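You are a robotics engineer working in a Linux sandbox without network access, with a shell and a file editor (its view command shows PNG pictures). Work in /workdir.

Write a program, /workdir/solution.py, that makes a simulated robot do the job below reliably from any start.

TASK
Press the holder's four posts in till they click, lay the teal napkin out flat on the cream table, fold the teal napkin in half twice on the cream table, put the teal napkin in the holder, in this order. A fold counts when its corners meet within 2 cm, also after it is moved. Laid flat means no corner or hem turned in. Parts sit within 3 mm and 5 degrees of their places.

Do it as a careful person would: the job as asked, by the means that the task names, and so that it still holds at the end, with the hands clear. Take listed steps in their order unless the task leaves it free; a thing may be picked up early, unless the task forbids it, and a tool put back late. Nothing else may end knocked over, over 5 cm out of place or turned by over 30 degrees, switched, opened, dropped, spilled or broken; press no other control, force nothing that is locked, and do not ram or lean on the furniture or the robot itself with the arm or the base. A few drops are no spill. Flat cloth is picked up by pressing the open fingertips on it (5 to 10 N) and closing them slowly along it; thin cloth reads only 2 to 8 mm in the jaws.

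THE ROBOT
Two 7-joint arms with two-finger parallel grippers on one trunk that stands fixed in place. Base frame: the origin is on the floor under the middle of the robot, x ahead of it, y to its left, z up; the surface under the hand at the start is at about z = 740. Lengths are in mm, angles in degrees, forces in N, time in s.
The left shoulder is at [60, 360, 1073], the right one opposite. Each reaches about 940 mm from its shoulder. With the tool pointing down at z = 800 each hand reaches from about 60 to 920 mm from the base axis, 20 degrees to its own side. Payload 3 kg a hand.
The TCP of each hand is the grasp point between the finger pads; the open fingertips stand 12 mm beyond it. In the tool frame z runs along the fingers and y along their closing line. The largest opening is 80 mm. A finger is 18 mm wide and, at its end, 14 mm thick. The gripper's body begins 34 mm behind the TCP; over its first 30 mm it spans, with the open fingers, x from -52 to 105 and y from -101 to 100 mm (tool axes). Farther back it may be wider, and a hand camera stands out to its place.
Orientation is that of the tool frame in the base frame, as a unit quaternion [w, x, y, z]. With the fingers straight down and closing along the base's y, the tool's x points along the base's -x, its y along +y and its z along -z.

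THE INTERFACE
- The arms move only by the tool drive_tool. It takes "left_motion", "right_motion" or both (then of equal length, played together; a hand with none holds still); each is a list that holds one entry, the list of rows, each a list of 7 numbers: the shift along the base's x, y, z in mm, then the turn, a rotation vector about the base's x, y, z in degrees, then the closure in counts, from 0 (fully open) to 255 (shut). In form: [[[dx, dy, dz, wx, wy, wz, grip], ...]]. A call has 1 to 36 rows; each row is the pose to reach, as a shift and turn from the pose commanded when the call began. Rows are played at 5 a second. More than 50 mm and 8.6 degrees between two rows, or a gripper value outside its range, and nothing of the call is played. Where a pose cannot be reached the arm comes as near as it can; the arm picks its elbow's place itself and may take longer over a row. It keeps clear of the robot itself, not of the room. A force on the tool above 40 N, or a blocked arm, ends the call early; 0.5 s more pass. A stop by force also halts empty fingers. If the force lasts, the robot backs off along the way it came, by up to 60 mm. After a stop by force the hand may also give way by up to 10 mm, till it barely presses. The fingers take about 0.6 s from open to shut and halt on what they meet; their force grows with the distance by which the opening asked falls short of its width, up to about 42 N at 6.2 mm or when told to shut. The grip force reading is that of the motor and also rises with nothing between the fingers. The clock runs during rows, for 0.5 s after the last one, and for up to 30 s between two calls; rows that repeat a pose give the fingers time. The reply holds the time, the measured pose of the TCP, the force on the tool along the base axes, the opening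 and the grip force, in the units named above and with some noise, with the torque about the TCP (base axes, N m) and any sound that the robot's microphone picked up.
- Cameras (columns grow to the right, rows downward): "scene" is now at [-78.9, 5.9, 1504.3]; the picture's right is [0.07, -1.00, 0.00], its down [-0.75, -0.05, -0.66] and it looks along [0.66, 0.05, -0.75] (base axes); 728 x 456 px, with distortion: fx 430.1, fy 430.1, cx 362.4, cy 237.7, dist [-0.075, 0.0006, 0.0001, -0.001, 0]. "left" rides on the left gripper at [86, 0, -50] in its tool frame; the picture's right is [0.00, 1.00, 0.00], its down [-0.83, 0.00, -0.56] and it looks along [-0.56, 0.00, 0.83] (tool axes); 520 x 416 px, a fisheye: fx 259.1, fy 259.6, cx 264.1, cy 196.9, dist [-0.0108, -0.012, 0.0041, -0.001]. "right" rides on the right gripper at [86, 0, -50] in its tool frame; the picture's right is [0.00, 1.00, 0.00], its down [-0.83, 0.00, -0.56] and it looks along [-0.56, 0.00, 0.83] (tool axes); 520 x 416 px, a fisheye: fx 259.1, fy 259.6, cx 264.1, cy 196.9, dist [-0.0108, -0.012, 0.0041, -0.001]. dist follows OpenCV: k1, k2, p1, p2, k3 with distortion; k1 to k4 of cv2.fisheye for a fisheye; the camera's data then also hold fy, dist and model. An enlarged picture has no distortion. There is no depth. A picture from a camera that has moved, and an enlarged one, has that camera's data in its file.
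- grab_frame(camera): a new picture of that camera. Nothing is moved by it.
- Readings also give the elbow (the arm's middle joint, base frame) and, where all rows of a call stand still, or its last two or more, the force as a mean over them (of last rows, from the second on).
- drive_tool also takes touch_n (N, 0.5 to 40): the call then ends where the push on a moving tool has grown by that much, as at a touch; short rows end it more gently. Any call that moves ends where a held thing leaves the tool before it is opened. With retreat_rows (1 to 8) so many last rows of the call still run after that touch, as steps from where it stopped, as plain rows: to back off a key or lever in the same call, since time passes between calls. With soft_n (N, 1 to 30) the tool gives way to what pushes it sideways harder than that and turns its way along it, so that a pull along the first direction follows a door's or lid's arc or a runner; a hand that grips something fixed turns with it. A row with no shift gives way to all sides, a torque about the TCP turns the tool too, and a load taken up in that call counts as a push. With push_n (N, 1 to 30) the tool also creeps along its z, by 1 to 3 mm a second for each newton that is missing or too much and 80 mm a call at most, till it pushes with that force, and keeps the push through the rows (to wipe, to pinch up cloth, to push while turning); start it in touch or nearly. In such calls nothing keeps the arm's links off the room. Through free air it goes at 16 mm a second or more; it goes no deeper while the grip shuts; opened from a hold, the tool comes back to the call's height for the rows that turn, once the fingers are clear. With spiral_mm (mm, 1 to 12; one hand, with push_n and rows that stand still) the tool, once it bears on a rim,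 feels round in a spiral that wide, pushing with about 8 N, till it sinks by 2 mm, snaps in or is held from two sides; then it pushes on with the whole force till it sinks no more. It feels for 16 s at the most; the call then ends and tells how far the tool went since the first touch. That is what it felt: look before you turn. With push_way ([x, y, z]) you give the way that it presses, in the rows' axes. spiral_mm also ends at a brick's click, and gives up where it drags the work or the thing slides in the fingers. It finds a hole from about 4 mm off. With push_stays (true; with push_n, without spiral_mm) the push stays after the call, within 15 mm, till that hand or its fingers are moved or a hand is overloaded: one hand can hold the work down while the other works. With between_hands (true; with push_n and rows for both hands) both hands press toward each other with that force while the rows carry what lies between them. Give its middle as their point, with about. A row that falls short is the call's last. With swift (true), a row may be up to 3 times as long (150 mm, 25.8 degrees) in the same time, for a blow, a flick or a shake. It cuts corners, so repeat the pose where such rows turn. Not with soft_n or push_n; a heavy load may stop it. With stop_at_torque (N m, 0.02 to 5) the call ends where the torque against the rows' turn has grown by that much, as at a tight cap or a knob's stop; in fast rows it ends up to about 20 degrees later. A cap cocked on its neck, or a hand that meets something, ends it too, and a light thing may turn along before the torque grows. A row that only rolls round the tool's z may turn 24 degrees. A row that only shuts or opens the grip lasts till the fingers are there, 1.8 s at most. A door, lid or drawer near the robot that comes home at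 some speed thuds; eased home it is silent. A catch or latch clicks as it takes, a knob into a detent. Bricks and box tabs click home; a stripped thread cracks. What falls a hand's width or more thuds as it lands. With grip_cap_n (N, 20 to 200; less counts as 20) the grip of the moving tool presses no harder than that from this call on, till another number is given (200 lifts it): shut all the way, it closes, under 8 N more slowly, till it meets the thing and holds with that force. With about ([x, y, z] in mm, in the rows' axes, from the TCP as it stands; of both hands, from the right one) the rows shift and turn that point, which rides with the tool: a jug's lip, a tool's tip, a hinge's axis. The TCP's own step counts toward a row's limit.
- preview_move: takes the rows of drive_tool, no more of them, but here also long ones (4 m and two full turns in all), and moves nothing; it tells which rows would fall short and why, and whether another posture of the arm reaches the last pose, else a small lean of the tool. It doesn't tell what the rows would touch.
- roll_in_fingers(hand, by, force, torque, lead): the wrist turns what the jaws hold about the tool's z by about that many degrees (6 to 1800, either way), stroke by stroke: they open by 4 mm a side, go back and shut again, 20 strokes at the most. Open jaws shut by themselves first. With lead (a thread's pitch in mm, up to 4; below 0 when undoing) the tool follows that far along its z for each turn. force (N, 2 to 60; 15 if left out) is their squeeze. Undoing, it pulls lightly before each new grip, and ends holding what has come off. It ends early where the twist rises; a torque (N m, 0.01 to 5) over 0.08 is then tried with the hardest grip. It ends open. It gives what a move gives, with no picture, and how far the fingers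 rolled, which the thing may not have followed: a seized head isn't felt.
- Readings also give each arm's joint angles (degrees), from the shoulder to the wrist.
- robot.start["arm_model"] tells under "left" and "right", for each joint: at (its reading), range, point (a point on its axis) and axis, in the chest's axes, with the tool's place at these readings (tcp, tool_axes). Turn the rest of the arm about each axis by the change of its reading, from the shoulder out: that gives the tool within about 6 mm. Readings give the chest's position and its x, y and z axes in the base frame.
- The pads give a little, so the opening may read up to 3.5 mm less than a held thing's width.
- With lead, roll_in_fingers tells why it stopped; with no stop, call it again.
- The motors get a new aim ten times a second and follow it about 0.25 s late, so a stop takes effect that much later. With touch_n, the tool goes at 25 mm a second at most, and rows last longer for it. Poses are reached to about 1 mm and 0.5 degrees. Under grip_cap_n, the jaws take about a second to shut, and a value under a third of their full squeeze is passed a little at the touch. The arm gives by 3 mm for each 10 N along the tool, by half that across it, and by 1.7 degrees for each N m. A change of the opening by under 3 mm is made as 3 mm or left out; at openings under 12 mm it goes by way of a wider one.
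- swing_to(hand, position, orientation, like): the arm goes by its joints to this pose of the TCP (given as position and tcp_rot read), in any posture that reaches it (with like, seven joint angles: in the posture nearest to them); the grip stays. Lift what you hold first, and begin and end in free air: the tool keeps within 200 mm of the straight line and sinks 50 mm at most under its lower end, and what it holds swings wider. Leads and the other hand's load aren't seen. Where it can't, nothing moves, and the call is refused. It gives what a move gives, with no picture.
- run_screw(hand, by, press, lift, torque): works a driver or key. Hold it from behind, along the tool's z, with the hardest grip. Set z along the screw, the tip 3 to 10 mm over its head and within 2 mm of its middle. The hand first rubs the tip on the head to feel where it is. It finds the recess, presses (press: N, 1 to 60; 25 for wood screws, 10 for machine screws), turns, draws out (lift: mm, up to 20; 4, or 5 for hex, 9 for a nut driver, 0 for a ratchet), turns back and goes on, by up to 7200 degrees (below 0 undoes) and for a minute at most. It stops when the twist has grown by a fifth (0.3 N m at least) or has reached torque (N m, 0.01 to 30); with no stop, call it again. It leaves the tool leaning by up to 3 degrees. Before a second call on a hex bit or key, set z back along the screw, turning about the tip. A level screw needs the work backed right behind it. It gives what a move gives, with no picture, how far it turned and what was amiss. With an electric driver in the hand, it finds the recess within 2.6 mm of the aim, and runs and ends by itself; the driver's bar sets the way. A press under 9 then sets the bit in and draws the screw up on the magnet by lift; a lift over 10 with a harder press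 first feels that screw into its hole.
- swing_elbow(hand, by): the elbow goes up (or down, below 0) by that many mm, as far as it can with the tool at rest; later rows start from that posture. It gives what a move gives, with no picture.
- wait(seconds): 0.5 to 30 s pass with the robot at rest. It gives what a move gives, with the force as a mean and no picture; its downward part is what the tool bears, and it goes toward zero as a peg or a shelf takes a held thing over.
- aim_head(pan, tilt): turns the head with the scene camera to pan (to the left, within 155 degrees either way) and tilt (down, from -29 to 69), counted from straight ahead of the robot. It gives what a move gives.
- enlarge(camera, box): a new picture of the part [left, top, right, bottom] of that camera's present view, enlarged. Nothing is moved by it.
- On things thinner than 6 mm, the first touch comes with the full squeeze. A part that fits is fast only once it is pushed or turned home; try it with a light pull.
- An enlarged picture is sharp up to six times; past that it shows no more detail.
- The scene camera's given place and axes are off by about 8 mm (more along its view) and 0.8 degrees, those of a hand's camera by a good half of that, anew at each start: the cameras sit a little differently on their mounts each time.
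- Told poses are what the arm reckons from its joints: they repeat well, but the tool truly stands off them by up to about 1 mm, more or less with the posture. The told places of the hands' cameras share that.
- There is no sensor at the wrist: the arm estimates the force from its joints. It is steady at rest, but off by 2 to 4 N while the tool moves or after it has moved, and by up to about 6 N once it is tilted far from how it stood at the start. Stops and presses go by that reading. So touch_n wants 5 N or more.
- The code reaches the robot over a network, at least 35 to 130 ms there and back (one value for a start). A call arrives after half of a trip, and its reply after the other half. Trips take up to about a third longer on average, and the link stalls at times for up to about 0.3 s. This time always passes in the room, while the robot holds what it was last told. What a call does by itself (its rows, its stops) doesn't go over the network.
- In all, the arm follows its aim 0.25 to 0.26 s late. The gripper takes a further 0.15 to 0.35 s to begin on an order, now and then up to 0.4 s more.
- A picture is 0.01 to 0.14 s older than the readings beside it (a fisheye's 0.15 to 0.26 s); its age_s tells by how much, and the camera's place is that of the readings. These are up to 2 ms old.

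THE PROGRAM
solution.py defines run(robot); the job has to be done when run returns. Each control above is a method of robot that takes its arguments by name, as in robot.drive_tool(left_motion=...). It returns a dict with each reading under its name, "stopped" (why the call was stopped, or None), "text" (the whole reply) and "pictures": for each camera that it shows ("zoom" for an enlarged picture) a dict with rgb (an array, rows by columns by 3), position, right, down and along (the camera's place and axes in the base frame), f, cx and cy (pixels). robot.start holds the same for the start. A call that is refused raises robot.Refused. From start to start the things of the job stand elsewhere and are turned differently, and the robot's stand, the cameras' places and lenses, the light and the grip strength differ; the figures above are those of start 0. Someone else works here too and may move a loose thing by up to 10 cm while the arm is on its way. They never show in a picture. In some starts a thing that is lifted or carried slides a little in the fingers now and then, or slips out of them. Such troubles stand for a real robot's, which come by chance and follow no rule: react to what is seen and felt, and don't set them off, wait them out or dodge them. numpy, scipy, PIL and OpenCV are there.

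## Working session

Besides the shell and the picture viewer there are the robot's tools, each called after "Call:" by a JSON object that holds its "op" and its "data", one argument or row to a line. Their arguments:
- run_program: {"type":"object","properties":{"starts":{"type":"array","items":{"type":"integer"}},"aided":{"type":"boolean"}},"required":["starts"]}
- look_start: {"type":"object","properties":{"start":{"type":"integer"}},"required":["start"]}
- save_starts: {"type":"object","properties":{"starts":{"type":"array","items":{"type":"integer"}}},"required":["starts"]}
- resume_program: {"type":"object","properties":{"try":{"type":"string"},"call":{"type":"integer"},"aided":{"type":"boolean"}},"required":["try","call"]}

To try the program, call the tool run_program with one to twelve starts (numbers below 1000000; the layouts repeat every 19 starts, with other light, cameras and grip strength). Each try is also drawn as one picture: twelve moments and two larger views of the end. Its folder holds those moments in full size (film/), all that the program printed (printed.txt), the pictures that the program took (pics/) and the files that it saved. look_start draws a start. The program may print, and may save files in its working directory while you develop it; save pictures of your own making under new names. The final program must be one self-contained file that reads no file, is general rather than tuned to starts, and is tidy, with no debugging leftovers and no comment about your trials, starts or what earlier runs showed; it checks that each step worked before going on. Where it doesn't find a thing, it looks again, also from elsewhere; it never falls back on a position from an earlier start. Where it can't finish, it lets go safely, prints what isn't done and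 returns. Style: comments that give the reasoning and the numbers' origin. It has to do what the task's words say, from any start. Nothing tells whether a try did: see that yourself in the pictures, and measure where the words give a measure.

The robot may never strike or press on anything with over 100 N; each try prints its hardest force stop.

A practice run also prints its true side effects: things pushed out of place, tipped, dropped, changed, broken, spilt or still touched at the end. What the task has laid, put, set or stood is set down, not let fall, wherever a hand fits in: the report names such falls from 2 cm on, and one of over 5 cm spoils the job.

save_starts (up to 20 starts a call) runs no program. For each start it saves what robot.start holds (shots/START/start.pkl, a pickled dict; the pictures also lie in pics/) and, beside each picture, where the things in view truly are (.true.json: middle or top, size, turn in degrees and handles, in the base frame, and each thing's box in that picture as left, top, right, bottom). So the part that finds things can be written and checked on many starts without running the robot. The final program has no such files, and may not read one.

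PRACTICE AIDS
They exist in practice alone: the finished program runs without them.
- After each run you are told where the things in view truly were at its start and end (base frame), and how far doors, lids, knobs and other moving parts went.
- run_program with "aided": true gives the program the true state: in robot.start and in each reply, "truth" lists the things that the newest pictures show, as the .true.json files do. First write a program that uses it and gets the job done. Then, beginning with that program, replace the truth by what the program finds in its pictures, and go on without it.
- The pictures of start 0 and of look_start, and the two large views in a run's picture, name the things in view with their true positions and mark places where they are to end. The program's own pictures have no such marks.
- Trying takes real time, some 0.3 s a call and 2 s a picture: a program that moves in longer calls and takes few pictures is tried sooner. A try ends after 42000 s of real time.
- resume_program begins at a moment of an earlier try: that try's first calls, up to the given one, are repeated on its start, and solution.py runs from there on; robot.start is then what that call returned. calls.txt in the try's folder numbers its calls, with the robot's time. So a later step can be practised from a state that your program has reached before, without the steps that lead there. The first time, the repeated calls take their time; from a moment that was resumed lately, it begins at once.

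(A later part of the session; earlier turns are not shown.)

```bash
cd /workdir; cat src/c_room.py
```

```text
# ---- The work place ----

PARK = {"left": Pose([430.0, 380.0, 1250.0]), "right": Pose([430.0, -330.0, 1250.0])}  # out of the head's view
PARK_JOINTS = (0, -33, 0, 124, 0, 89, 0)
TRAVEL_Z = 890.0    # a carried post's foot then clears the other posts and the crumpled napkin (about 830)
POST_JAWS = 32.0    # leaves 9 mm a side round a post
HOLDER_GRIP_Z = 792.0   # the TCP at a seated post: the hand's body is then 13 mm over the others
# The hand's body with its camera, and the wrist above it (tool axes), from the robot's description.
HAND_BODY = np.array([[x, y, z] for x, y in ((-40, -101), (-40, 101), (40, 101), (110, 25), (110, -25), (40, -101))
                      for z in (-34, -100)] + [[-55, 0, -200], [55, 0, -200], [0, 55, -200], [0, -55, -200]], float)


class Room:
    """What is known of the table and the rigid things on it, and safe ways round them."""

    def __init__(self, robot):
        self.rig = Rig(robot)
        self.cream = {}
        self.table = self.holder = self.block = None
        self.seated = set()     # the holder's holes that have their posts
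        self.home = None        # where the holder stood before it was slid anywhere

    # -- moving --

    def wall_gap(self, pose):
        """How far the hand stays inside the table's left, far and right edges, where walls and counter stand."""
        body = pose.p + HAND_BODY @ pose.rot.T
        u = heading(self.table[2])
        own = (body[:, :2] - self.table[:2]) @ np.array([u, left_of(u)]).T
        return min(TABLE_SIZE[0] / 2 - own[:, 0].max(), TABLE_SIZE[1] / 2 - np.abs(own[:, 1]).max())

    def pose_at(self, hand, p, prefer=None, turns=range(-180, 181, 5), tilts=(0,), spare=0.0):
        """A pose at p that reach and walls allow, turned and tilted as little as may be; or None."""
        prefer = bearing(hand, p) if prefer is None else prefer
        for tilt in tilts:
            poses = [tilted(p, prefer + turn, tilt) for turn in turns]
            poses = [pose for pose in poses if reaches(hand, pose, spare) and self.wall_gap(pose) > -10]
            if poses:
                return min(poses, key=lambda pose: abs(pose.yaw - prefer) - 4 * min(self.wall_gap(pose), 10))
        return None

    def travel(self, hand, goal, height=TRAVEL_Z, **options):
        """Up, across and down to a pose. False if the hand was stopped or fell short."""
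        start = self.rig.pose(hand)
        way = [goal]
        if goal.p[2] < height:
            way.insert(0, goal.at_height(height))
        if start.p[2] < height - 3:
            way.insert(0, start.at_height(height))
        if dist(start.p[:2], goal.p[:2]) < 25 and abs(start.yaw - goal.yaw) < 10:
            way = [goal]
        reply = self.rig.follow({hand: way}, **options)
        self.mind_elbow(hand)
        return not reply["stopped"] and dist(self.rig.pose(hand).p, goal.p) < 8

    def mind_elbow(self, hand):
        """Untwists the left arm when its elbow, some 70 mm thick, strays toward the wall."""
        if hand == "left" and self.rig.now["left_elbow"][1] > self.table[1] + TABLE_SIZE[1] / 2 - 115:
            pose, joints = self.rig.pose(hand), list(self.rig.now["left_joint angles"])
            joints[0], joints[2] = -bearing(hand, pose.p), 0.0
            self.rig.swing(hand, pose, joints)

    def park(self, hands=HANDS):
        """Takes the hands out of the head's view; by the joints, which also resets the elbows."""
        away = {h: self.rig.pose(h) for h in hands if dist(self.rig.pose(h).p, PARK[h].p) > 10}
        # Such a swing may sink by 50 mm.
        low = {h: pose.at_height(TRAVEL_Z + 55) for h, pose in away.items() if pose.p[2] < TRAVEL_Z + 50}
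        if low:
            self.rig.go(low)
        for hand in away:
            self.rig.swing(hand, PARK[hand], PARK_JOINTS)

    def settle(self, hand, goal):
        """Takes out the millimetre or two by which a long move ends off its goal."""
        for _ in range(3):
            if dist(self.rig.pose(hand).p, goal.p) > 0.5:
                self.rig.go({hand: goal}, rest=1)

    # -- looking --

    def look_closely(self, outline):
        """An enlarged view from the head of that outline on the table."""
        return self.rig.enlarge(self.look("scene"), [at(p, TABLE_Z) for p in outline])

    def look(self, camera):
        view = self.rig.look(camera)
        if camera not in self.cream:
            # Before the table is found: the part ahead of the robot that any table it works at covers.
            area = (placed(rectangle(450, 750), (675, 75, 0)) if self.table is None
                    else placed(rectangle(*TABLE_SIZE), self.table))
            self.cream[camera] = cream_of(view, area)
        return view

    def find_things(self):
        """Table, holder and block from the head's camera, turning the head if one is missing."""
        for pan, tilt in ((8, 44), (20, 52), (-8, 52), (8, 36)):
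            if dist(self.rig.now["head pan, tilt"], (pan, tilt)) > 1:
                self.rig.note(self.rig.robot.aim_head(pan=pan, tilt=tilt))
            view, cream = self.look("scene"), self.cream["scene"]
            table = find_table(view, cream)
            holder = None if table is None else find_holder(view, cream, table)
            block = None if holder is None else find_block(view, cream, table, holder)
            if block is not None:
                self.table, self.holder, self.block = table, holder, block
                return view
        raise Trouble("the table, the holder or the posts' block was not found")

    def survey(self):
        """Finds the things, and the cameras' mount errors from the holder's holes seen from several sides."""
        self.park()
        scene = self.find_things()
        sightings = []

        def sight(camera, view):
            holder = find_holder(view, self.cream[camera], self.table)
            if holder is not None:
                holder[2] = self.holder[2] + wrap(holder[2] - self.holder[2], 90)
                if dist(holder[:2], self.holder[:2]) < 60:
                    sightings.extend((camera, view.picture, k, view.project(at(place, HOLDER_Z)))
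                                     for k, place in holes_in(view, holder).items())

        sight("scene", self.rig.enlarge(scene, [at(p, HOLDER_Z) for p in placed(rectangle(400, 400), self.holder)]))
        for hand in HANDS:
            away = heading(bearing(hand, self.holder))
            short = max(0.0, dist(self.holder[:2], SHOULDER[hand][:2]) - 720)
            spot = self.holder[:2] - away * short
            spot[1] = max(spot[1], self.table[1] - TABLE_SIZE[1] / 2 + 150)
            for turn, z in ((40, 950), (-35, 1000), (-115, 1000)):
                self.travel(hand, Pose(at(spot, z), angle_of(away) + turn * SIDE[hand], away * min(short / 8, 15)), rest=1)
                sight(hand, self.look(hand))
            self.park([hand])
        if min(sum(s[0] == camera for s in sightings) for camera in self.rig.mount) < 3:
            return False
        mounts, holder = fit_mounts(sightings, self.holder)
        self.rig.mount.update(mounts)
        self.find_things()
        if dist(holder[:2], self.holder[:2]) < 8:
            self.holder = holder
        return True

    def refind_holder(self):
        """The holder's pose anew from the head, with its holes keeping their numbers."""
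        self.park()
        holder = find_holder(self.look("scene"), self.cream["scene"], self.table)
        if holder is None:
            raise Trouble("the holder is no longer to be seen")
        holder[2] = self.holder[2] + wrap(holder[2] - self.holder[2], 90)
        self.holder = holder

    def refind_block(self):
        """The block's pose anew from the head, unless the closer look before still agrees with that."""
        self.park()
        block = find_block(self.look("scene"), self.cream["scene"], self.table, self.holder)
        if block is not None and dist(block[:2], self.block[:2]) > 18:
            self.block = np.r_[block[:2], self.block[2] + wrap(block[2] - self.block[2], 180)]

    def grip_post(self, hand, pose, foot_z):
        """Shuts the jaws on the upright post near that pose, after a last look; False if it isn't there."""
        self.travel(hand, pose.at_height(foot_z + POST_LENGTH + 47), opening=POST_JAWS, rest=1)
        place, score = find_upright_post(self.look(hand), self.cream[hand], pose.p, foot_z, 16.0)
        if score < POST_SEEN:
            return False
        pose = Pose(at(place, pose.p[2]), pose.yaw, pose.lean)
        above = pose.at_height(foot_z + POST_LENGTH + TIP + 6)
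        self.rig.go({hand: above})
        self.settle(hand, above)
        self.rig.go({hand: pose}, touch_n=8)
        if self.rig.pose(hand).p[2] < above.p[2] - 15:     # past the post's top, so it is between the fingers
            self.settle(hand, pose)
            self.rig.set_jaws([hand], 0.0, rows=2)
        log("  grip", hand, pose, "w", self.rig.width(hand), "t", self.rig.now["time_s"])  # DEV
        if not self.holds_post(hand):
            self.let_go_post(hand)
        return self.holds_post(hand)

    def holds_post(self, hand):
        return abs(self.rig.width(hand) - 2 * POST_RADIUS) < 3.0

    def let_go_post(self, hand):
        self.rig.set_jaws([hand], POST_JAWS, rows=3)
        self.rig.go({hand: self.rig.pose(hand).at_height(TRAVEL_Z)}, speed=150)

    def slide_holder(self, goal, near=10.0, square=5.0):
        """Slides the holder by a seated post to within `near` mm and `square` degrees of a pose."""
        for _ in range(6):
            self.refind_holder()
            self.home = self.holder if self.home is None else self.home
            log("  slide: holder", self.holder, "goal", goal, devtruth(self.rig, "napkin holder"), "t", self.rig.now["time_s"])  # DEV
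            if dist(self.holder[:2], goal[:2]) < near and abs(self.holder[2] - goal[2]) < square:
                return True
            move = next(filter(None, (self.holder_move(hand, self.holder + part * (goal - self.holder))
                                      for part in (1.0, 0.5) for hand in HANDS[::-1])), None)
            if move is None:
                return False
            hand, start, end = move
            if self.grip_post(hand, start, POST_FOOT_Z):
                self.rig.go({hand: end}, speed=60)
                log("    slid", start, end, self.rig.force(hand), self.rig.now[hand + "_ft_torque"])  # DEV
                self.let_go_post(hand)
        return False

    def holder_move(self, hand, goal):
        """(hand, pose at a post, pose at that post's goal), or None.

        A round post turns in the jaws under about 0.25 N m, so the one is taken about which the
        table's friction has the least moment: in line with the shift, or off it to suit the turn.
        """
        shift, turn = goal[:2] - self.holder[:2], goal[2] - self.holder[2]
        spin = 103.0 ** 2 * math.radians(turn)      # friction acts 103 mm from such a square's middle on average

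        def moment(k):
            arms = [placed(HOLES[k], pose) - pose[:2] for pose in (self.holder, goal)]
            return max(abs(spin - left_of(arm) @ shift) for arm in arms)

        for k in sorted(self.seated, key=moment):
            here, there = (at(placed(HOLES[k], pose), HOLDER_GRIP_Z) for pose in (self.holder, goal))
            for swing in sorted(range(-100, 101, 10), key=abs):
                yaw = bearing(hand, here) + swing - turn / 2
                ends = Pose(here, yaw), Pose(there, yaw + turn)
                if all(reaches(hand, pose, 5.0) and self.wall_gap(pose) > 5 for pose in ends):
                    return (hand, *ends)
        return None

    def sight_block(self):
        """The block's exact pose from close by; if it has been moved, the head finds it again."""
        for _ in range(3):
            spot = at(self.block, 915.0)
            spot[1] = min(spot[1], self.table[1] + TABLE_SIZE[1] / 2 - 115)
            spot[:2] = within_reach("left", spot, 750.0)
            along = wrap(self.block[2], 180)
            pose = self.pose_at("left", spot, along, tilts=(0, -15))
            if pose is not None and self.travel("left", pose, rest=1):
                view, cream = self.look("left"), self.cream["left"]
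                rough = find_block(view, cream, self.table, self.holder)
                if rough is not None:
                    rough[2] = self.block[2] + wrap(rough[2] - self.block[2], 180)
                    exact = refine_block(view, cream, rough)
                    near = dist(rough[:2], self.block[:2]) < 40
                    self.block = rough if exact is None else exact
                    if exact is not None and near:
                        return
                    continue
            self.refind_block()
        raise Trouble("the posts' block could not be made out")

    def teal_on_table(self, view, camera, chart):
        """The chart's cells where this view shows the napkin."""
        teal = view.sample(chart.grid(TABLE_Z + 1), tints(view, self.cream[camera]))[..., 0] < -0.15
        return teal & seen(view, chart.grid(TABLE_Z)) & chart.mask(placed(rectangle(*TABLE_SIZE), self.table))

    def level_at(self, p):
        """The height of what lies under a place: the holder's top or the table's."""
        outline = placed(rectangle(HOLDER_SIDE, HOLDER_SIDE), self.holder).astype(np.float32)
        return HOLDER_Z if cv2.pointPolygonTest(outline, (float(p[0]), float(p[1])), False) > 0 else TABLE_Z

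    def free_table(self, chart):
        """The chart's cells of the table that the holder and the block leave free."""
        return (chart.mask(placed(rectangle(*TABLE_SIZE), self.table))
                & ~chart.mask(placed(rectangle(HOLDER_SIDE, HOLDER_SIDE), self.holder))
                & ~chart.mask(placed(rectangle(*BLOCK_SIZE), self.block)))


def within_reach(hand, p, radius):
    """The level place nearest to p that lies within that radius of the hand's shoulder."""
    out = np.asarray(p[:2]) - SHOULDER[hand][:2]
    return SHOULDER[hand][:2] + unit(out) * min(np.linalg.norm(out), radius)
```

```bash
cd /workdir; cat src/e_shape.py src/f_cloth.py src/zdev.py src/z1.py
```

```text
# ---- Making out the napkin ----

NAPKIN = 372.0      # its side; pale lines part it into four by four cells
CELL = 83.0         # the teal of a cell
HEM = 5.0           # the pale border outside the teal


class Tip:
    """A point of the outline: its place, the way out from it, its opening angle, and whether it is a true corner."""

    def __init__(self, place, out, opening):
        self.place, self.out, self.opening, self.true = place, out, opening, False
    def __repr__(self): return f"{'C' if self.true else 't'}{self.place.astype(int)}"  # DEV


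class Outline:
    """The napkin as one view shows it, taken to lie at one height."""

    def __init__(self, view, cream, chart, level=TABLE_Z + 2):
        self.chart = chart
        grid = chart.grid(level)
        tint = view.sample(grid, tints(view, cream))[..., 0] * seen(view, grid)
        self.teal = tint < min(-0.15, 0.45 * np.median(tint[tint < -0.15])) if np.any(tint < -0.15) else tint < -0.15
        # Closing by 14 mm bridges the pale lines.
        size = 2 * round(7 / chart.step) + 1
        whole = cv2.morphologyEx(self.teal.astype(np.uint8), cv2.MORPH_CLOSE,
                                 cv2.getStructuringElement(cv2.MORPH_ELLIPSE, (size, size)))
        contours = cv2.findContours(whole, cv2.RETR_EXTERNAL, cv2.CHAIN_APPROX_NONE)[0]
        contour = max(contours, key=cv2.contourArea, default=np.zeros((1, 1, 2), np.int32))
        self.area = cv2.contourArea(contour) * chart.step ** 2
        self.found = self.area > CELL ** 2
        if self.found:
            points = ndimage.gaussian_filter1d(chart.places(contour[:, 0]), 1.0, axis=0, mode="wrap")
            way = np.r_[0, np.cumsum(np.linalg.norm(np.roll(points, -1, 0) - points, axis=1))]
            marks = np.arange(0, way[-1], 2.0)
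            self.points = np.transpose([np.interp(marks, way[:-1], column, period=way[-1]) for column in points.T])
            self.mask = chart.mask(self.points)
            self.middle = chart.places(np.argwhere(self.mask).mean(0)[::-1])
            self.tips = self.find_tips()
            self.mark_corners()

    def find_tips(self):
        """The outline's points, judged over 40 mm to each side."""
        back, ahead = np.roll(self.points, 20, 0) - self.points, np.roll(self.points, -20, 0) - self.points
        back, ahead = (v / np.linalg.norm(v, axis=1, keepdims=True) for v in (back, ahead))
        turn = np.degrees(np.arctan2(ahead[:, 0] * back[:, 1] - ahead[:, 1] * back[:, 0], np.sum(ahead * back, 1)))
        opening = (turn * np.sign(cv2.contourArea(self.points.astype(np.float32), True))) % 360
        sharp = (opening == ndimage.minimum_filter1d(opening, 25, mode="wrap")) & (opening < 150)
        return [Tip(self.points[i], unit(-back[i] - ahead[i]), opening[i]) for i in np.flatnonzero(sharp)]

    def mark_corners(self):
        """A true corner is the tip of a whole cell; a fold cuts its cells short."""
        labels, count = ndimage.label(ndimage.binary_erosion(self.teal & self.mask))
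        for label in range(1, count + 1):
            cell = self.chart.places(np.argwhere(labels == label)[:, ::-1]).astype(np.float32)
            if not 0.55 < len(cell) * (self.chart.step / CELL) ** 2 < 1.25:
                continue
            box = cv2.minAreaRect(cell)
            fill = len(cell) * self.chart.step ** 2 / np.prod(box[1])
            if fill < 0.72 or min(box[1]) < 0.7 * CELL or max(box[1]) > 1.2 * CELL:
                continue
            for tip in self.tips:
                for vertex in cv2.boxPoints(box):
                    out = unit(vertex - box[0])
                    if dist(vertex, tip.place) < 17 and tip.opening < 120 and out @ tip.out > 0.9:
                        tip.true, tip.out = True, out
# ---- Handling cloth ----

PINCH_JAWS = 30.0
PINCH_PUSH = 7.0
TOUCH_Z = TABLE_Z + TIP     # the TCP with the fingertips on the table
HOVER_Z = 850.0
HANG_Z = 1160.0


class Hands:
    """Pinches, carries and lets go of the napkin."""

    def __init__(self, room):
        self.room, self.rig = room, room.rig

    def footprint(self, pose):
        return cv2.convexHull((pose.p + HAND_BODY @ pose.rot.T)[:, :2].astype(np.float32))

    def clear(self, hand, pose):
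        """Whether a hand may stand there: within reach, and off the walls and the holder's posts."""
        if not reaches(hand, pose) or self.room.wall_gap(pose) < 0:
            return False
        if pose.p[2] > HOLDER_GRIP_Z:
            return True
        fingers = placed(rectangle(24, PINCH_JAWS + 34), (*pose.p[:2], pose.yaw)).astype(np.float32)
        if any(cv2.intersectConvexConvex(fingers, placed(rectangle(*size), where).astype(np.float32))[0] > 0
               for size, where in ((BLOCK_SIZE, self.room.block), ((HOLDER_SIDE,) * 2, self.room.holder))):
            return False
        return all(cv2.pointPolygonTest(self.footprint(pose), tuple(map(float, post)), True) < -14
                   for post in placed(HOLES, self.room.holder))

    def apart(self, poses):
        """Whether two hands keep 15 mm between them."""
        a, b = (self.footprint(pose) for pose in poses)
        return all(cv2.pointPolygonTest(one, tuple(map(float, p)), True) < -15
                   for one, other in ((a, b), (b, a))
                   for t in (0, 0.25, 0.5, 0.75) for p in (other + t * (np.roll(other, 1, 0) - other))[:, 0])

    def stances(self, hand, place, angle):
        """(cost, pose) of the ways to pinch at a place with the jaws closing across that angle, cheapest first."""
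        out = []
        for turn in (0, 15, -15, 30, -30, 50, -50, 70, -70, 90):
            for half in range(-2, 3):
                yaw = wrap(angle, 180) + turn + 180 * half
                for tilt in (0, 12, -15, -28):
                    pose = tilted(at(place, TOUCH_Z), yaw, tilt)
                    if self.clear(hand, pose):
                        out.append((abs(turn) + abs(tilt) + 0.1 * abs(yaw - bearing(hand, place)), pose))
                        break
        return sorted(out, key=lambda option: option[0])

    def holds(self, hand):
        return self.rig.width(hand) > 0.5

    def hover(self, poses, jaws=PINCH_JAWS):
        ways = {h: [pose.at_height(max(min(self.rig.pose(h).p[2], 1000.0), TRAVEL_Z)), pose.at_height(HOVER_Z)]
                for h, pose in poses.items()}
        return not self.rig.follow(ways, speed=225, opening=jaws, rest=1)["stopped"]

    def pinch(self, poses, push=PINCH_PUSH):
        self.rig.go({h: pose.moved(22 * UP) for h, pose in poses.items()}, speed=150)
        for hand, pose in poses.items():
            self.rig.go({hand: pose.moved(-3 * UP)}, touch_n=6)
            self.rig.set_jaws([hand], self.rig.opening[hand], rest=3, push_n=push, push_way=STRAIGHT_DOWN)
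            z, f = self.rig.pose(hand).p[2], self.rig.force(hand)  # DEV
            self.rig.set_jaws([hand], 0.0, rows=7, rest=2, push_n=push, push_way=STRAIGHT_DOWN)
            log("  pinch", hand, pose, "z", z, "F", f, "->", self.rig.pose(hand).p, "w", self.rig.width(hand), "t", self.rig.now["time_s"])  # DEV
        self.rig.go({h: self.rig.pose(h).moved(15 * UP) for h in poses}, speed=60)
        return all(map(self.holds, poses))

    def let_go(self, hands, jaws=40.0):
        self.rig.set_jaws(hands, jaws, rows=3)
        self.rig.follow({h: [self.rig.pose(h).moved(30 * UP), self.rig.pose(h).at_height(TRAVEL_Z + 55)] for h in hands},
                        speed=130)
SAVED=[]
def nap(rig):
    t=rig.now.get('truth') or []; t=t['things'] if isinstance(t,dict) else t
    return next((x for x in t if x['name']=='teal napkin'),None)
def corners(rig):
    n=nap(rig); return None if n is None else np.array(n['own_corners'])
def keep(room,tag,v,camera='scene'):
    SAVED.append(dict(tag=tag,camera=camera,picture=v.picture,mount=room.rig.mount[camera],cream=room.cream[camera],truth=nap(room.rig),table=room.table,holder=room.holder,block=room.block))
    pickle.dump(SAVED,open('seen.pkl','wb'))
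def dump_state(room):
    pickle.dump(dict(mount=room.rig.mount,cream=room.cream,table=room.table,holder=room.holder,block=room.block,home=room.home,seated=room.seated),open('state.pkl','wb'))
def restore(room):
    import base64
    s=pickle.loads(base64.b64decode(STATE)); room.rig.mount.update(s.pop('mount')); room.__dict__.update(s); dump_state(room)
def run(robot):
    t0=time.time()
    room=Room(robot)
    try:
        ok=room.survey() or room.survey()
        log('survey',ok,room.table,room.holder,room.block,room.rig.now['time_s'])
        Posts(room).run()
        log('posts done',room.rig.now['time_s'])
        aside=np.array([np.clip(room.holder[0],room.table[0]-195,660), room.table[1]-495+142, 90*round(room.holder[2]/90)])
        print('aside',room.slide_holder(aside))
    except Trouble as e:
        print('trouble',e)
    room.park(); room.look('scene')
    pickle.dump(dict(mount=room.rig.mount,cream=room.cream,table=room.table,holder=room.holder,block=room.block,home=room.home,seated=room.seated),open('state.pkl','wb'))
    print(room.seated, round(time.time()-t0), room.rig.now['time_s'])
```

```bash
cd /workdir; cat src/z2.py src/z3.py src/z4.py src/z5.py
```

```text
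SAVED=[]
def nap(rig):
    t=rig.now.get('truth') or []; t=t['things'] if isinstance(t,dict) else t
    return next((x for x in t if x['name']=='teal napkin'),None)
def see(room,tag):
    room.park()
    v=room.look_closely(placed(rectangle(620,640),(room.x0,room.y0,0)))
    chart=Chart(room.table,np.array([345.,495.]),1.5)
    o=Outline(v,room.cream['scene'],chart,np.ones(chart.shape,bool))
    n=nap(room.rig)
    SAVED.append(dict(tag=tag,picture=v.picture,mount=room.rig.mount['scene'],cream=room.cream['scene'],truth=n,table=room.table,holder=room.holder,block=room.block))
    pickle.dump(SAVED,open('seen.pkl','wb'))
    log('SEE',tag,'area',round(o.area/NAPKIN**2,3),devtruth(room.rig,'teal napkin'),'t',room.rig.now['time_s'])
    return o,n
def zone(room):
    low=placed(rectangle(270,270),room.holder)[:,1].max(); high=placed(rectangle(*BLOCK_SIZE),room.block)[:,1].min()
    room.y0=min(low+270,max((low+high)/2,high-225)); room.near=room.table[0]-345
    room.far=min(60+math.sqrt(765**2-(room.y0-160+360)**2),780); room.x0=room.far-150
def pair_poses(hands,tips,inset=30):
    tips=sorted(tips,key=lambda t:-t[0][1]); best=None
    for order in (tips,tips[::-1]):
        line=angle_of(order[0][0]-order[1][0])
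        if not -10<wrap(line-90)+90<190: continue
        opts=[]
        for h,t in zip(HANDS,order):
            d=wrap(t[1]-(line if h=='left' else line+180)); swing=wrap(90-line)+np.clip(d,-45,45)-d
            opts.append([(c,p,p.yaw+swing) for c,p in hands.stances(h,t[0]-inset*heading(t[1]),t[1]) if all(reaches(h,Pose([x,hands.room.y0+SIDE[h]*160,900],p.yaw+swing)) for x in (400,700))][:8])
        for a in opts[0]:
            for b in opts[1]:
                if (best is None or a[0]+b[0]<best[0]) and hands.apart([a[1],b[1]]): best=(a[0]+b[0],{'left':a[1],'right':b[1]},{'left':a[2],'right':b[2]})
    return best
def spread(room,hands,poses,yaws):
    rig=room.rig
    hands.hover(poses); [rig.look(h) for h in poses]
    if not hands.pinch(poses): hands.let_go(HANDS); return
    gap=dist(poses['left'].p,poses['right'].p)
    def both(x,z,g): return {h:Pose([x,room.y0+SIDE[h]*g/2,z],yaws[h]) for h in HANDS}
    xs=max(room.near-30,330); xh=max(room.near+90,450)
    up={h:rig.pose(h).at_height(950) for h in HANDS}
    rig.follow({h:[up[h],both(xh,HANG_Z,gap-10)[h]] for h in HANDS},rest=2)
    for _ in range(3):
        rig.go(both(xh,HANG_Z,520),touch_n=7,speed=25)
        rig.wait(0.5); f=[rig.force(h)[1] for h in HANDS]; gap=dist(rig.pose('left').p,rig.pose('right').p)
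        log('  stretch',round(gap),f,[rig.width(h) for h in HANDS])
        if f[1]-f[0]>8 or gap>515: break
    gap-=12
    rig.go(both(xh,HANG_Z,gap),speed=60); rig.look('scene')
    way=[both(xs,HANG_Z-20,gap),both(xs+30,TOUCH_Z+330,gap),both(room.far-70,TOUCH_Z+45,gap),both(room.far,TOUCH_Z+6,gap)]
    while not all(hands.clear(h,p) for h,p in way[-1].items()) and way[-1]['left'].p[0]>600:
        for k in (-1,-2): way[k]={h:p.moved([-10,0,0]) for h,p in way[k].items()}
    rig.go(way[0],speed=100,rest=3)
    rig.follow({h:[w[h] for w in way[1:]] for h in HANDS},speed=130,rest=1)
    log('  laid',[rig.pose(h) for h in HANDS],[rig.width(h) for h in HANDS],[rig.force(h) for h in HANDS])
    hands.let_go(HANDS)
def flatten(room,hands):
    for r in range(6):
        o,n=see(room,f'round{r}')
        if n['lies_open']>0.97: return o,n
        tips=o.tips(); C=np.array(n['own_corners'])
        match={k:t for k in range(4) for t in tips if dist(t[0],C[k,:2])<16 and C[k,2]<760 and not any(dist(C[j],C[k])<35 for j in range(4) if j!=k)}
        best=None
        for k in range(4):
            if k in match and (k+1)%4 in match and r>0:
                p=pair_poses(hands,[match[k],match[(k+1)%4]])
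                if p:
                    c=p[0]-0.2*(p[1]['left'].p[0]+p[1]['right'].p[0])+0.5*abs(angle_of(p[1]['left'].p-p[1]['right'].p)-90)
                    if best is None or c<best[0]: best=(c,*p[1:],'adjacent')
        if best is None:
            for a,b in sorted(((a,b) for i,a in enumerate(tips) for b in tips[:i]),key=lambda ab:-dist(ab[0][0],ab[1][0])+0.5*(ab[0][2]+ab[1][2])):
                p=pair_poses(hands,[a,b])
                if p: best=(*p,'far tips'); break
        if best is None: log('no pair'); return None,None
        log(' choice',best[3],list(match))
        spread(room,hands,best[1],best[2])
    o,n=see(room,'last')
    return (o,n) if n['lies_open']>0.97 else (None,None)
def run(robot):
    t0=time.time()
    room=Room(robot); hands=Hands(room)
    try:
        ok=room.survey() or room.survey()
        log('survey',ok,room.table,room.holder,room.block,room.rig.now['time_s'])
        Posts(room).run()
        log('posts done',room.rig.now['time_s'])
        aside=np.array([np.clip(room.holder[0],room.table[0]-195,660), room.table[1]-495+142, 90*round(room.holder[2]/90)])
        room.refind_block(); print('aside',room.slide_holder(aside),round(time.time()-t0), room.rig.now['time_s'])
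        pickle.dump(dict(mount=room.rig.mount,cream=room.cream,table=room.table,holder=room.holder,block=room.block,home=room.home,seated=room.seated),open('state.pkl','wb'))
        zone(room); log('zone',room.y0,room.near,room.far)
        flatten(room,hands)
    except Trouble as e:
        print('trouble',e)
    room.park(); room.look('scene')
    print(room.seated, round(time.time()-t0), room.rig.now['time_s'])
def see(room,tag):
    room.park()
    v=room.look_closely(placed(rectangle(620,640),(room.x0,room.y0,0)))
    chart=Chart(room.table,np.array([345.,495.]),1.5)
    o=Outline(v,room.cream['scene'],chart,np.ones(chart.shape,bool))
    keep(room,tag,v)
    log('SEE',tag,'area',round(o.area/1000,1),devtruth(room.rig,'teal napkin'),'t',room.rig.now['time_s'])
    return o,nap(room.rig)
def zone(room):
    low=placed(rectangle(270,270),room.holder)[:,1].max(); high=placed(rectangle(*BLOCK_SIZE),room.block)[:,1].min()
    room.y0=min(low+270,max((low+high)/2,high-225)); room.near=room.table[0]-345
    room.far=min(60+math.sqrt(765**2-(room.y0-160+360)**2),780); room.x0=room.far-150
def pair_poses(hands,tips,inset=30):
    tips=sorted(tips,key=lambda t:-t[0][1]); best=None
    for order in (tips,tips[::-1]):
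        line=angle_of(order[0][0]-order[1][0])
        if not -10<wrap(line-90)+90<190: continue
        opts=[]
        for h,t in zip(HANDS,order):
            d=wrap(t[1]-(line if h=='left' else line+180)); swing=wrap(90-line)+(d-45*SIDE[h]*-1)
            opts.append([(c,p,p.yaw+swing) for c,p in hands.stances(h,t[0]-inset*heading(t[1]),t[1]) if all(reaches(h,Pose([x,hands.room.y0+SIDE[h]*160,900],p.yaw+swing)) for x in (400,700))][:8])
        for a in opts[0]:
            for b in opts[1]:
                if (best is None or a[0]+b[0]<best[0]) and hands.apart([a[1],b[1]]): best=(a[0]+b[0],{'left':a[1],'right':b[1]},{'left':a[2],'right':b[2]})
    return best
def pinch1(rig,h,pose,jaws,push=7,rows=7):
    rig.go({h:pose.moved(22*UP)},speed=150,opening=jaws)
    rig.go({h:pose.moved(6*UP)},speed=40)
    rig.set_jaws([h],jaws,rest=3,push_n=push,push_way=STRAIGHT_DOWN)
    z,f=rig.pose(h).p[2],rig.force(h)[2]
    rig.set_jaws([h],0.0,rows=rows,rest=2,push_n=push,push_way=STRAIGHT_DOWN)
    z2,f2,w=rig.pose(h).p[2],rig.force(h)[2],rig.width(h)
    rig.go({h:rig.pose(h).moved(15*UP)},speed=60)
    log(' pinch',h,pose,'jaws',jaws,'push',push,'z',z,f,z2,f2,'w',w,rig.width(h))
    return rig.width(h)>0.9
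def spread(room,hands,poses,yaws):
    rig=room.rig
    hands.hover(poses)
    for h,p in poses.items():
        if not any(pinch1(rig,h,p,j) for j in (45,55,65)): hands.let_go(HANDS); return
        rig.look(h)
    gap=dist(poses['left'].p,poses['right'].p)
    def both(x,z,g): return {h:Pose([x,room.y0+SIDE[h]*g/2,z],yaws[h]) for h in HANDS}
    xs=max(room.near-30,330); xh=max(room.near+90,450)
    up={h:rig.pose(h).at_height(950) for h in HANDS}
    rig.follow({h:[up[h],both(xh,HANG_Z,gap-10)[h]] for h in HANDS},rest=2)
    for _ in range(12):
        rig.wait(0.5); f=[rig.force(h)[1] for h in HANDS]; gap=dist(rig.pose('left').p,rig.pose('right').p)
        log('  stretch',round(gap),f,[rig.width(h) for h in HANDS])
        if f[1]-f[0]>6 or gap>340: break
        rig.go(both(xh,HANG_Z,gap+10),speed=50)
    gap-=6
    rig.go(both(xh,HANG_Z,gap),speed=60); rig.look('scene'); [rig.look(h) for h in HANDS]; log(' hang',devtruth(rig,'teal napkin'))
    way=[both(xs,HANG_Z-20,gap),both(xs+30,TOUCH_Z+330,gap),both(room.far-70,TOUCH_Z+45,gap),both(room.far,TOUCH_Z+6,gap)]
    rig.go(way[0],speed=100,rest=3)
    rig.follow({h:[w[h] for w in way[1:]] for h in HANDS},speed=130,rest=1)
    log('  laid',[rig.pose(h) for h in HANDS],[rig.width(h) for h in HANDS],[rig.force(h) for h in HANDS]); [rig.look(h) for h in HANDS]
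    hands.let_go(HANDS)
def run(robot):
    room=Room(robot); hands=Hands(room); restore(room); zone(room)
    for r in range(3):
        o,n=see(room,f'round{r}')
        if n['lies_open']>0.97: break
        tips=o.tips(); C=np.array(n['own_corners'])
        match={k:t for k in range(4) for t in tips if dist(t[0],C[k,:2])<18 and C[k,2]<760 and not any(dist(C[j],C[k])<35 for j in range(4) if j!=k)}
        best=None
        for k in range(4):
            if k in match and (k+1)%4 in match:
                p=pair_poses(hands,[match[k],match[(k+1)%4]])
                if p and (best is None or p[0]<best[0]): best=p
        log(' choice',list(match),best)
        if best is None: break
        spread(room,hands,best[1],best[2])
    else: see(room,'last')
def see(room,tag):
    room.park()
    v=room.look_closely(placed(rectangle(620,640),(room.x0,room.y0,0)))
    chart=Chart(room.table,np.array([345.,495.]),1.5)
    o=Outline(v,room.cream['scene'],chart,np.ones(chart.shape,bool))
    keep(room,tag,v)
    log('SEE',tag,'area',round(o.area/1000,1),devtruth(room.rig,'teal napkin'),'t',room.rig.now['time_s'])
    return o,nap(room.rig)
def zone(room):
    low=placed(rectangle(270,270),room.holder)[:,1].max(); high=placed(rectangle(*BLOCK_SIZE),room.block)[:,1].min()
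    room.y0=min(low+270,max((low+high)/2,high-225)); room.near=room.table[0]-345
    room.far=min(60+math.sqrt(765**2-(room.y0-160+360)**2),780); room.x0=room.far-150

def tip_drop(t): t=math.radians(abs(t)); return TIP*math.cos(t)+9*math.sin(t)
def hem_pinch(rig,C,inset,jaws,tilt,beyond,push=7):
    """C: {hand: corner}; n points from the hem into the cloth"""
    u=unit(C['left']-C['right']); n=C['n']; yaw=angle_of(np.array([u[1],-u[0]]))
    poses={h:tilted(at(C[h]-SIDE[h]*u*(jaws/2+beyond)+n*inset,TABLE_Z+tip_drop(tilt)),yaw,tilt) for h in HANDS}
    rig.follow({h:[p.at_height(950),p.moved(22*UP)] for h,p in poses.items()},opening=jaws,rest=1)
    rig.go({h:p.moved(6*UP) for h,p in poses.items()},speed=40)
    rig.set_jaws(HANDS,jaws,rest=3,push_n=push,push_way=STRAIGHT_DOWN)
    f=[rig.force(h)[2] for h in HANDS]; now={h:rig.pose(h) for h in HANDS}
    ts=list(np.linspace(0,1,9)[1:])+[1,1]
    rig.play({h:[(now[h].moved(at(-SIDE[h]*u*jaws/2*t,0)),jaws*(1-t)) for t in ts] for h in HANDS},push_n=push,push_way=STRAIGHT_DOWN)
    rig.go({h:rig.pose(h).moved(15*UP) for h in HANDS},speed=60)
    log(' pinch',inset,jaws,tilt,beyond,'z',[now[h].p[2] for h in HANDS],f,'w',[rig.width(h) for h in HANDS],[rig.force(h)[1] for h in HANDS])
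    return all(rig.width(h)>0.9 for h in HANDS)
def release(rig,jaws,u,on):
    now={h:rig.pose(h) for h in HANDS}; ts=list(np.linspace(0,1,6)[1:])+[1]
    rig.play({h:[(now[h].moved(at(SIDE[h]*u*jaws/2*t,0)),jaws*t) for t in ts] for h in HANDS})
    rig.follow({h:[rig.pose(h).moved(at(on,4)),rig.pose(h).moved(at(on*1.3,60))] for h in HANDS},speed=80)
def run(robot):
    room=Room(robot); hands=Hands(room); rig=room.rig; restore(room); zone(room)
    for r,(inset,jaws,tilt,beyond,on) in enumerate([(5,44,0,7,0),(5,44,30,7,30),(2,36,0,5,30),(8,44,0,7,30)]):
        o,n=see(room,f'round{r}'); C=corners(rig)[:,:2]
        a,b=sorted(sorted(C,key=lambda c:c[0])[:2],key=lambda c:-c[1]); u=unit(a-b)
        ok=hem_pinch(rig,{'left':a,'right':b,'n':np.array([u[1],-u[0]])},inset,jaws,tilt,beyond); rig.look('left')
        if not ok: hands.let_go(HANDS); continue
        gap=dist(rig.pose('left').p,rig.pose('right').p)
        def both(x,z): return {h:Pose([x,room.y0+SIDE[h]*gap/2,z],0) for h in HANDS}
        xs=max(room.near-30,330)
        way=[both(480,950),both(450,HANG_Z),both(xs,HANG_Z-20)]
        rig.follow({h:[w[h] for w in way] for h in HANDS},rest=3); log(' hang',devtruth(rig,'teal napkin'),[rig.force(h)[1] for h in HANDS])
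        way=[both(xs+30,TOUCH_Z+330),both(room.far-70,TOUCH_Z+45),both(room.far,TOUCH_Z+8)]
        rig.follow({h:[w[h] for w in way] for h in HANDS},speed=130,rest=1); rig.look('left')
        release(rig,jaws,np.array([0,1.]),np.array([on,0.]))
    see(room,'last')
def see(room,tag):
    room.park()
    v=room.look_closely(placed(rectangle(620,640),(room.x0,room.y0,0)))
    chart=Chart(room.table,np.array([345.,495.]),1.5)
    o=Outline(v,room.cream['scene'],chart,np.ones(chart.shape,bool))
    keep(room,tag,v)
    log('SEE',tag,'area',round(o.area/1000,1),devtruth(room.rig,'teal napkin'),'t',room.rig.now['time_s'])
    return o,nap(room.rig)
def zone(room):
    low=placed(rectangle(270,270),room.holder)[:,1].max(); high=placed(rectangle(*BLOCK_SIZE),room.block)[:,1].min()
    room.y0=min(low+270,max((low+high)/2,high-225)); room.near=room.table[0]-345
    room.far=min(60+math.sqrt(765**2-(room.y0-160+360)**2),780); room.x0=room.far-150

def tip_drop(t): t=math.radians(abs(t)); return TIP*math.cos(t)+9*math.sin(t)
def hem_pinch(rig,C,inset,jaws,tilt,beyond,push=7):
    """C: {hand: corner}; n points from the hem into the cloth"""
    u=unit(C['left']-C['right']); n=C['n']; yaw=angle_of(np.array([u[1],-u[0]]))
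    poses={h:tilted(at(C[h]-SIDE[h]*u*(jaws/2+beyond)+n*inset,TABLE_Z+tip_drop(tilt)),yaw,tilt) for h in HANDS}
    rig.follow({h:[p.at_height(950),p.moved(22*UP)] for h,p in poses.items()},opening=jaws,rest=1)
    rig.go({h:p.moved(6*UP) for h,p in poses.items()},speed=40)
    rig.set_jaws(HANDS,jaws,rest=3,push_n=push,push_way=STRAIGHT_DOWN)
    f=[rig.force(h)[2] for h in HANDS]; now={h:rig.pose(h) for h in HANDS}
    ts=list(np.linspace(0,1,9)[1:])+[1,1]
    rig.play({h:[(now[h].moved(at(-SIDE[h]*u*jaws/2*t,0)),jaws*(1-t)) for t in ts] for h in HANDS},push_n=push,push_way=STRAIGHT_DOWN)
    rig.go({h:rig.pose(h).moved(15*UP) for h in HANDS},speed=60)
    log(' pinch',inset,jaws,tilt,beyond,'z',[now[h].p[2] for h in HANDS],f,'w',[rig.width(h) for h in HANDS],[rig.force(h)[1] for h in HANDS])
    return all(rig.width(h)>0.9 for h in HANDS)
def release(rig,jaws,u,on):
    now={h:rig.pose(h) for h in HANDS}; ts=list(np.linspace(0,1,6)[1:])+[1]
    rig.play({h:[(now[h].moved(at(SIDE[h]*u*jaws/2*t,0)),jaws*t) for t in ts] for h in HANDS})
    rig.follow({h:[rig.pose(h).moved(at(on,4)),rig.pose(h).moved(at(on*1.3,60))] for h in HANDS},speed=80)

def edge(rig,far):
    C=corners(rig)[:,:2]; s=sorted(C,key=lambda c:c[0]); a,b=sorted(s[2:] if far else s[:2],key=lambda c:-c[1]); u=unit(a-b)
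    return {'left':a,'right':b,'n':np.array([u[1],-u[0]])*(-1 if far else 1)},u
def run(robot):
    room=Room(robot); hands=Hands(room); rig=room.rig; restore(room); zone(room)
    for r,h0 in enumerate([30,55,None]):
        o,n=see(room,f'round{r}'); C,u=edge(rig,False)
        ok=hem_pinch(rig,C,5,44,0,7)
        if not ok: hands.let_go(HANDS); continue
        gap=dist(rig.pose('left').p,rig.pose('right').p)
        def both(x,z,tilt=0): return {h:tilted([x,room.y0+SIDE[h]*gap/2,z],0,tilt) for h in HANDS}
        def via(way,**k): rig.follow({h:[w[h] for w in way] for h in HANDS},**k)
        if h0:
            xs=max(room.near-30,330)
            via([both(480,950),both(450,HANG_Z),both(xs,HANG_Z-20)],rest=3)
            via([both(xs+30,TOUCH_Z+330),both(room.far-120,TOUCH_Z+h0+30),both(room.far-20,TOUCH_Z+h0)],speed=130,rest=1); rig.look('left')
            release(rig,44,np.array([0,1.]),np.array([20,0.]))
        else:
            via([both(560,950),both(700,HANG_Z,20),both(840,HANG_Z-20,40)],rest=5); log(' hang',rig.pose('right'),devtruth(rig,'teal napkin')); rig.look('scene')
            via([both(800,TOUCH_Z+335,35),both(470,TOUCH_Z+45),both(400,TOUCH_Z+6)],speed=130,rest=1); rig.look('left')
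            release(rig,44,np.array([0,1.]),np.array([0,0.]))
    o,n=see(room,'flat'); C,u=edge(rig,True); N,_=edge(rig,False)
    if hem_pinch(rig,C,5,44,0,7):
        st={h:rig.pose(h) for h in HANDS}; way=[]
        for t in np.linspace(0,1,9)[1:]:
            s=(1-math.cos(math.pi*t*0.9))/2/((1-math.cos(math.pi*0.9))/2)
            way.append({h:tilted(at(st[h].p[:2]+s*(N[h]-C[h]-C['n']*20),TOUCH_Z+25*t+125*math.sin(math.pi*t)),st[h].yaw,0) for h in HANDS})
            for h in HANDS: way[-1][h].lean=-C['n']*25*t
        rig.follow({h:[w[h] for w in way] for h in HANDS},speed=130,rest=1); rig.look('left'); log(' end',rig.pose('left'),devtruth(rig,'teal napkin'))
        release(rig,44,u,C['n']*20)
    see(room,'last')
```

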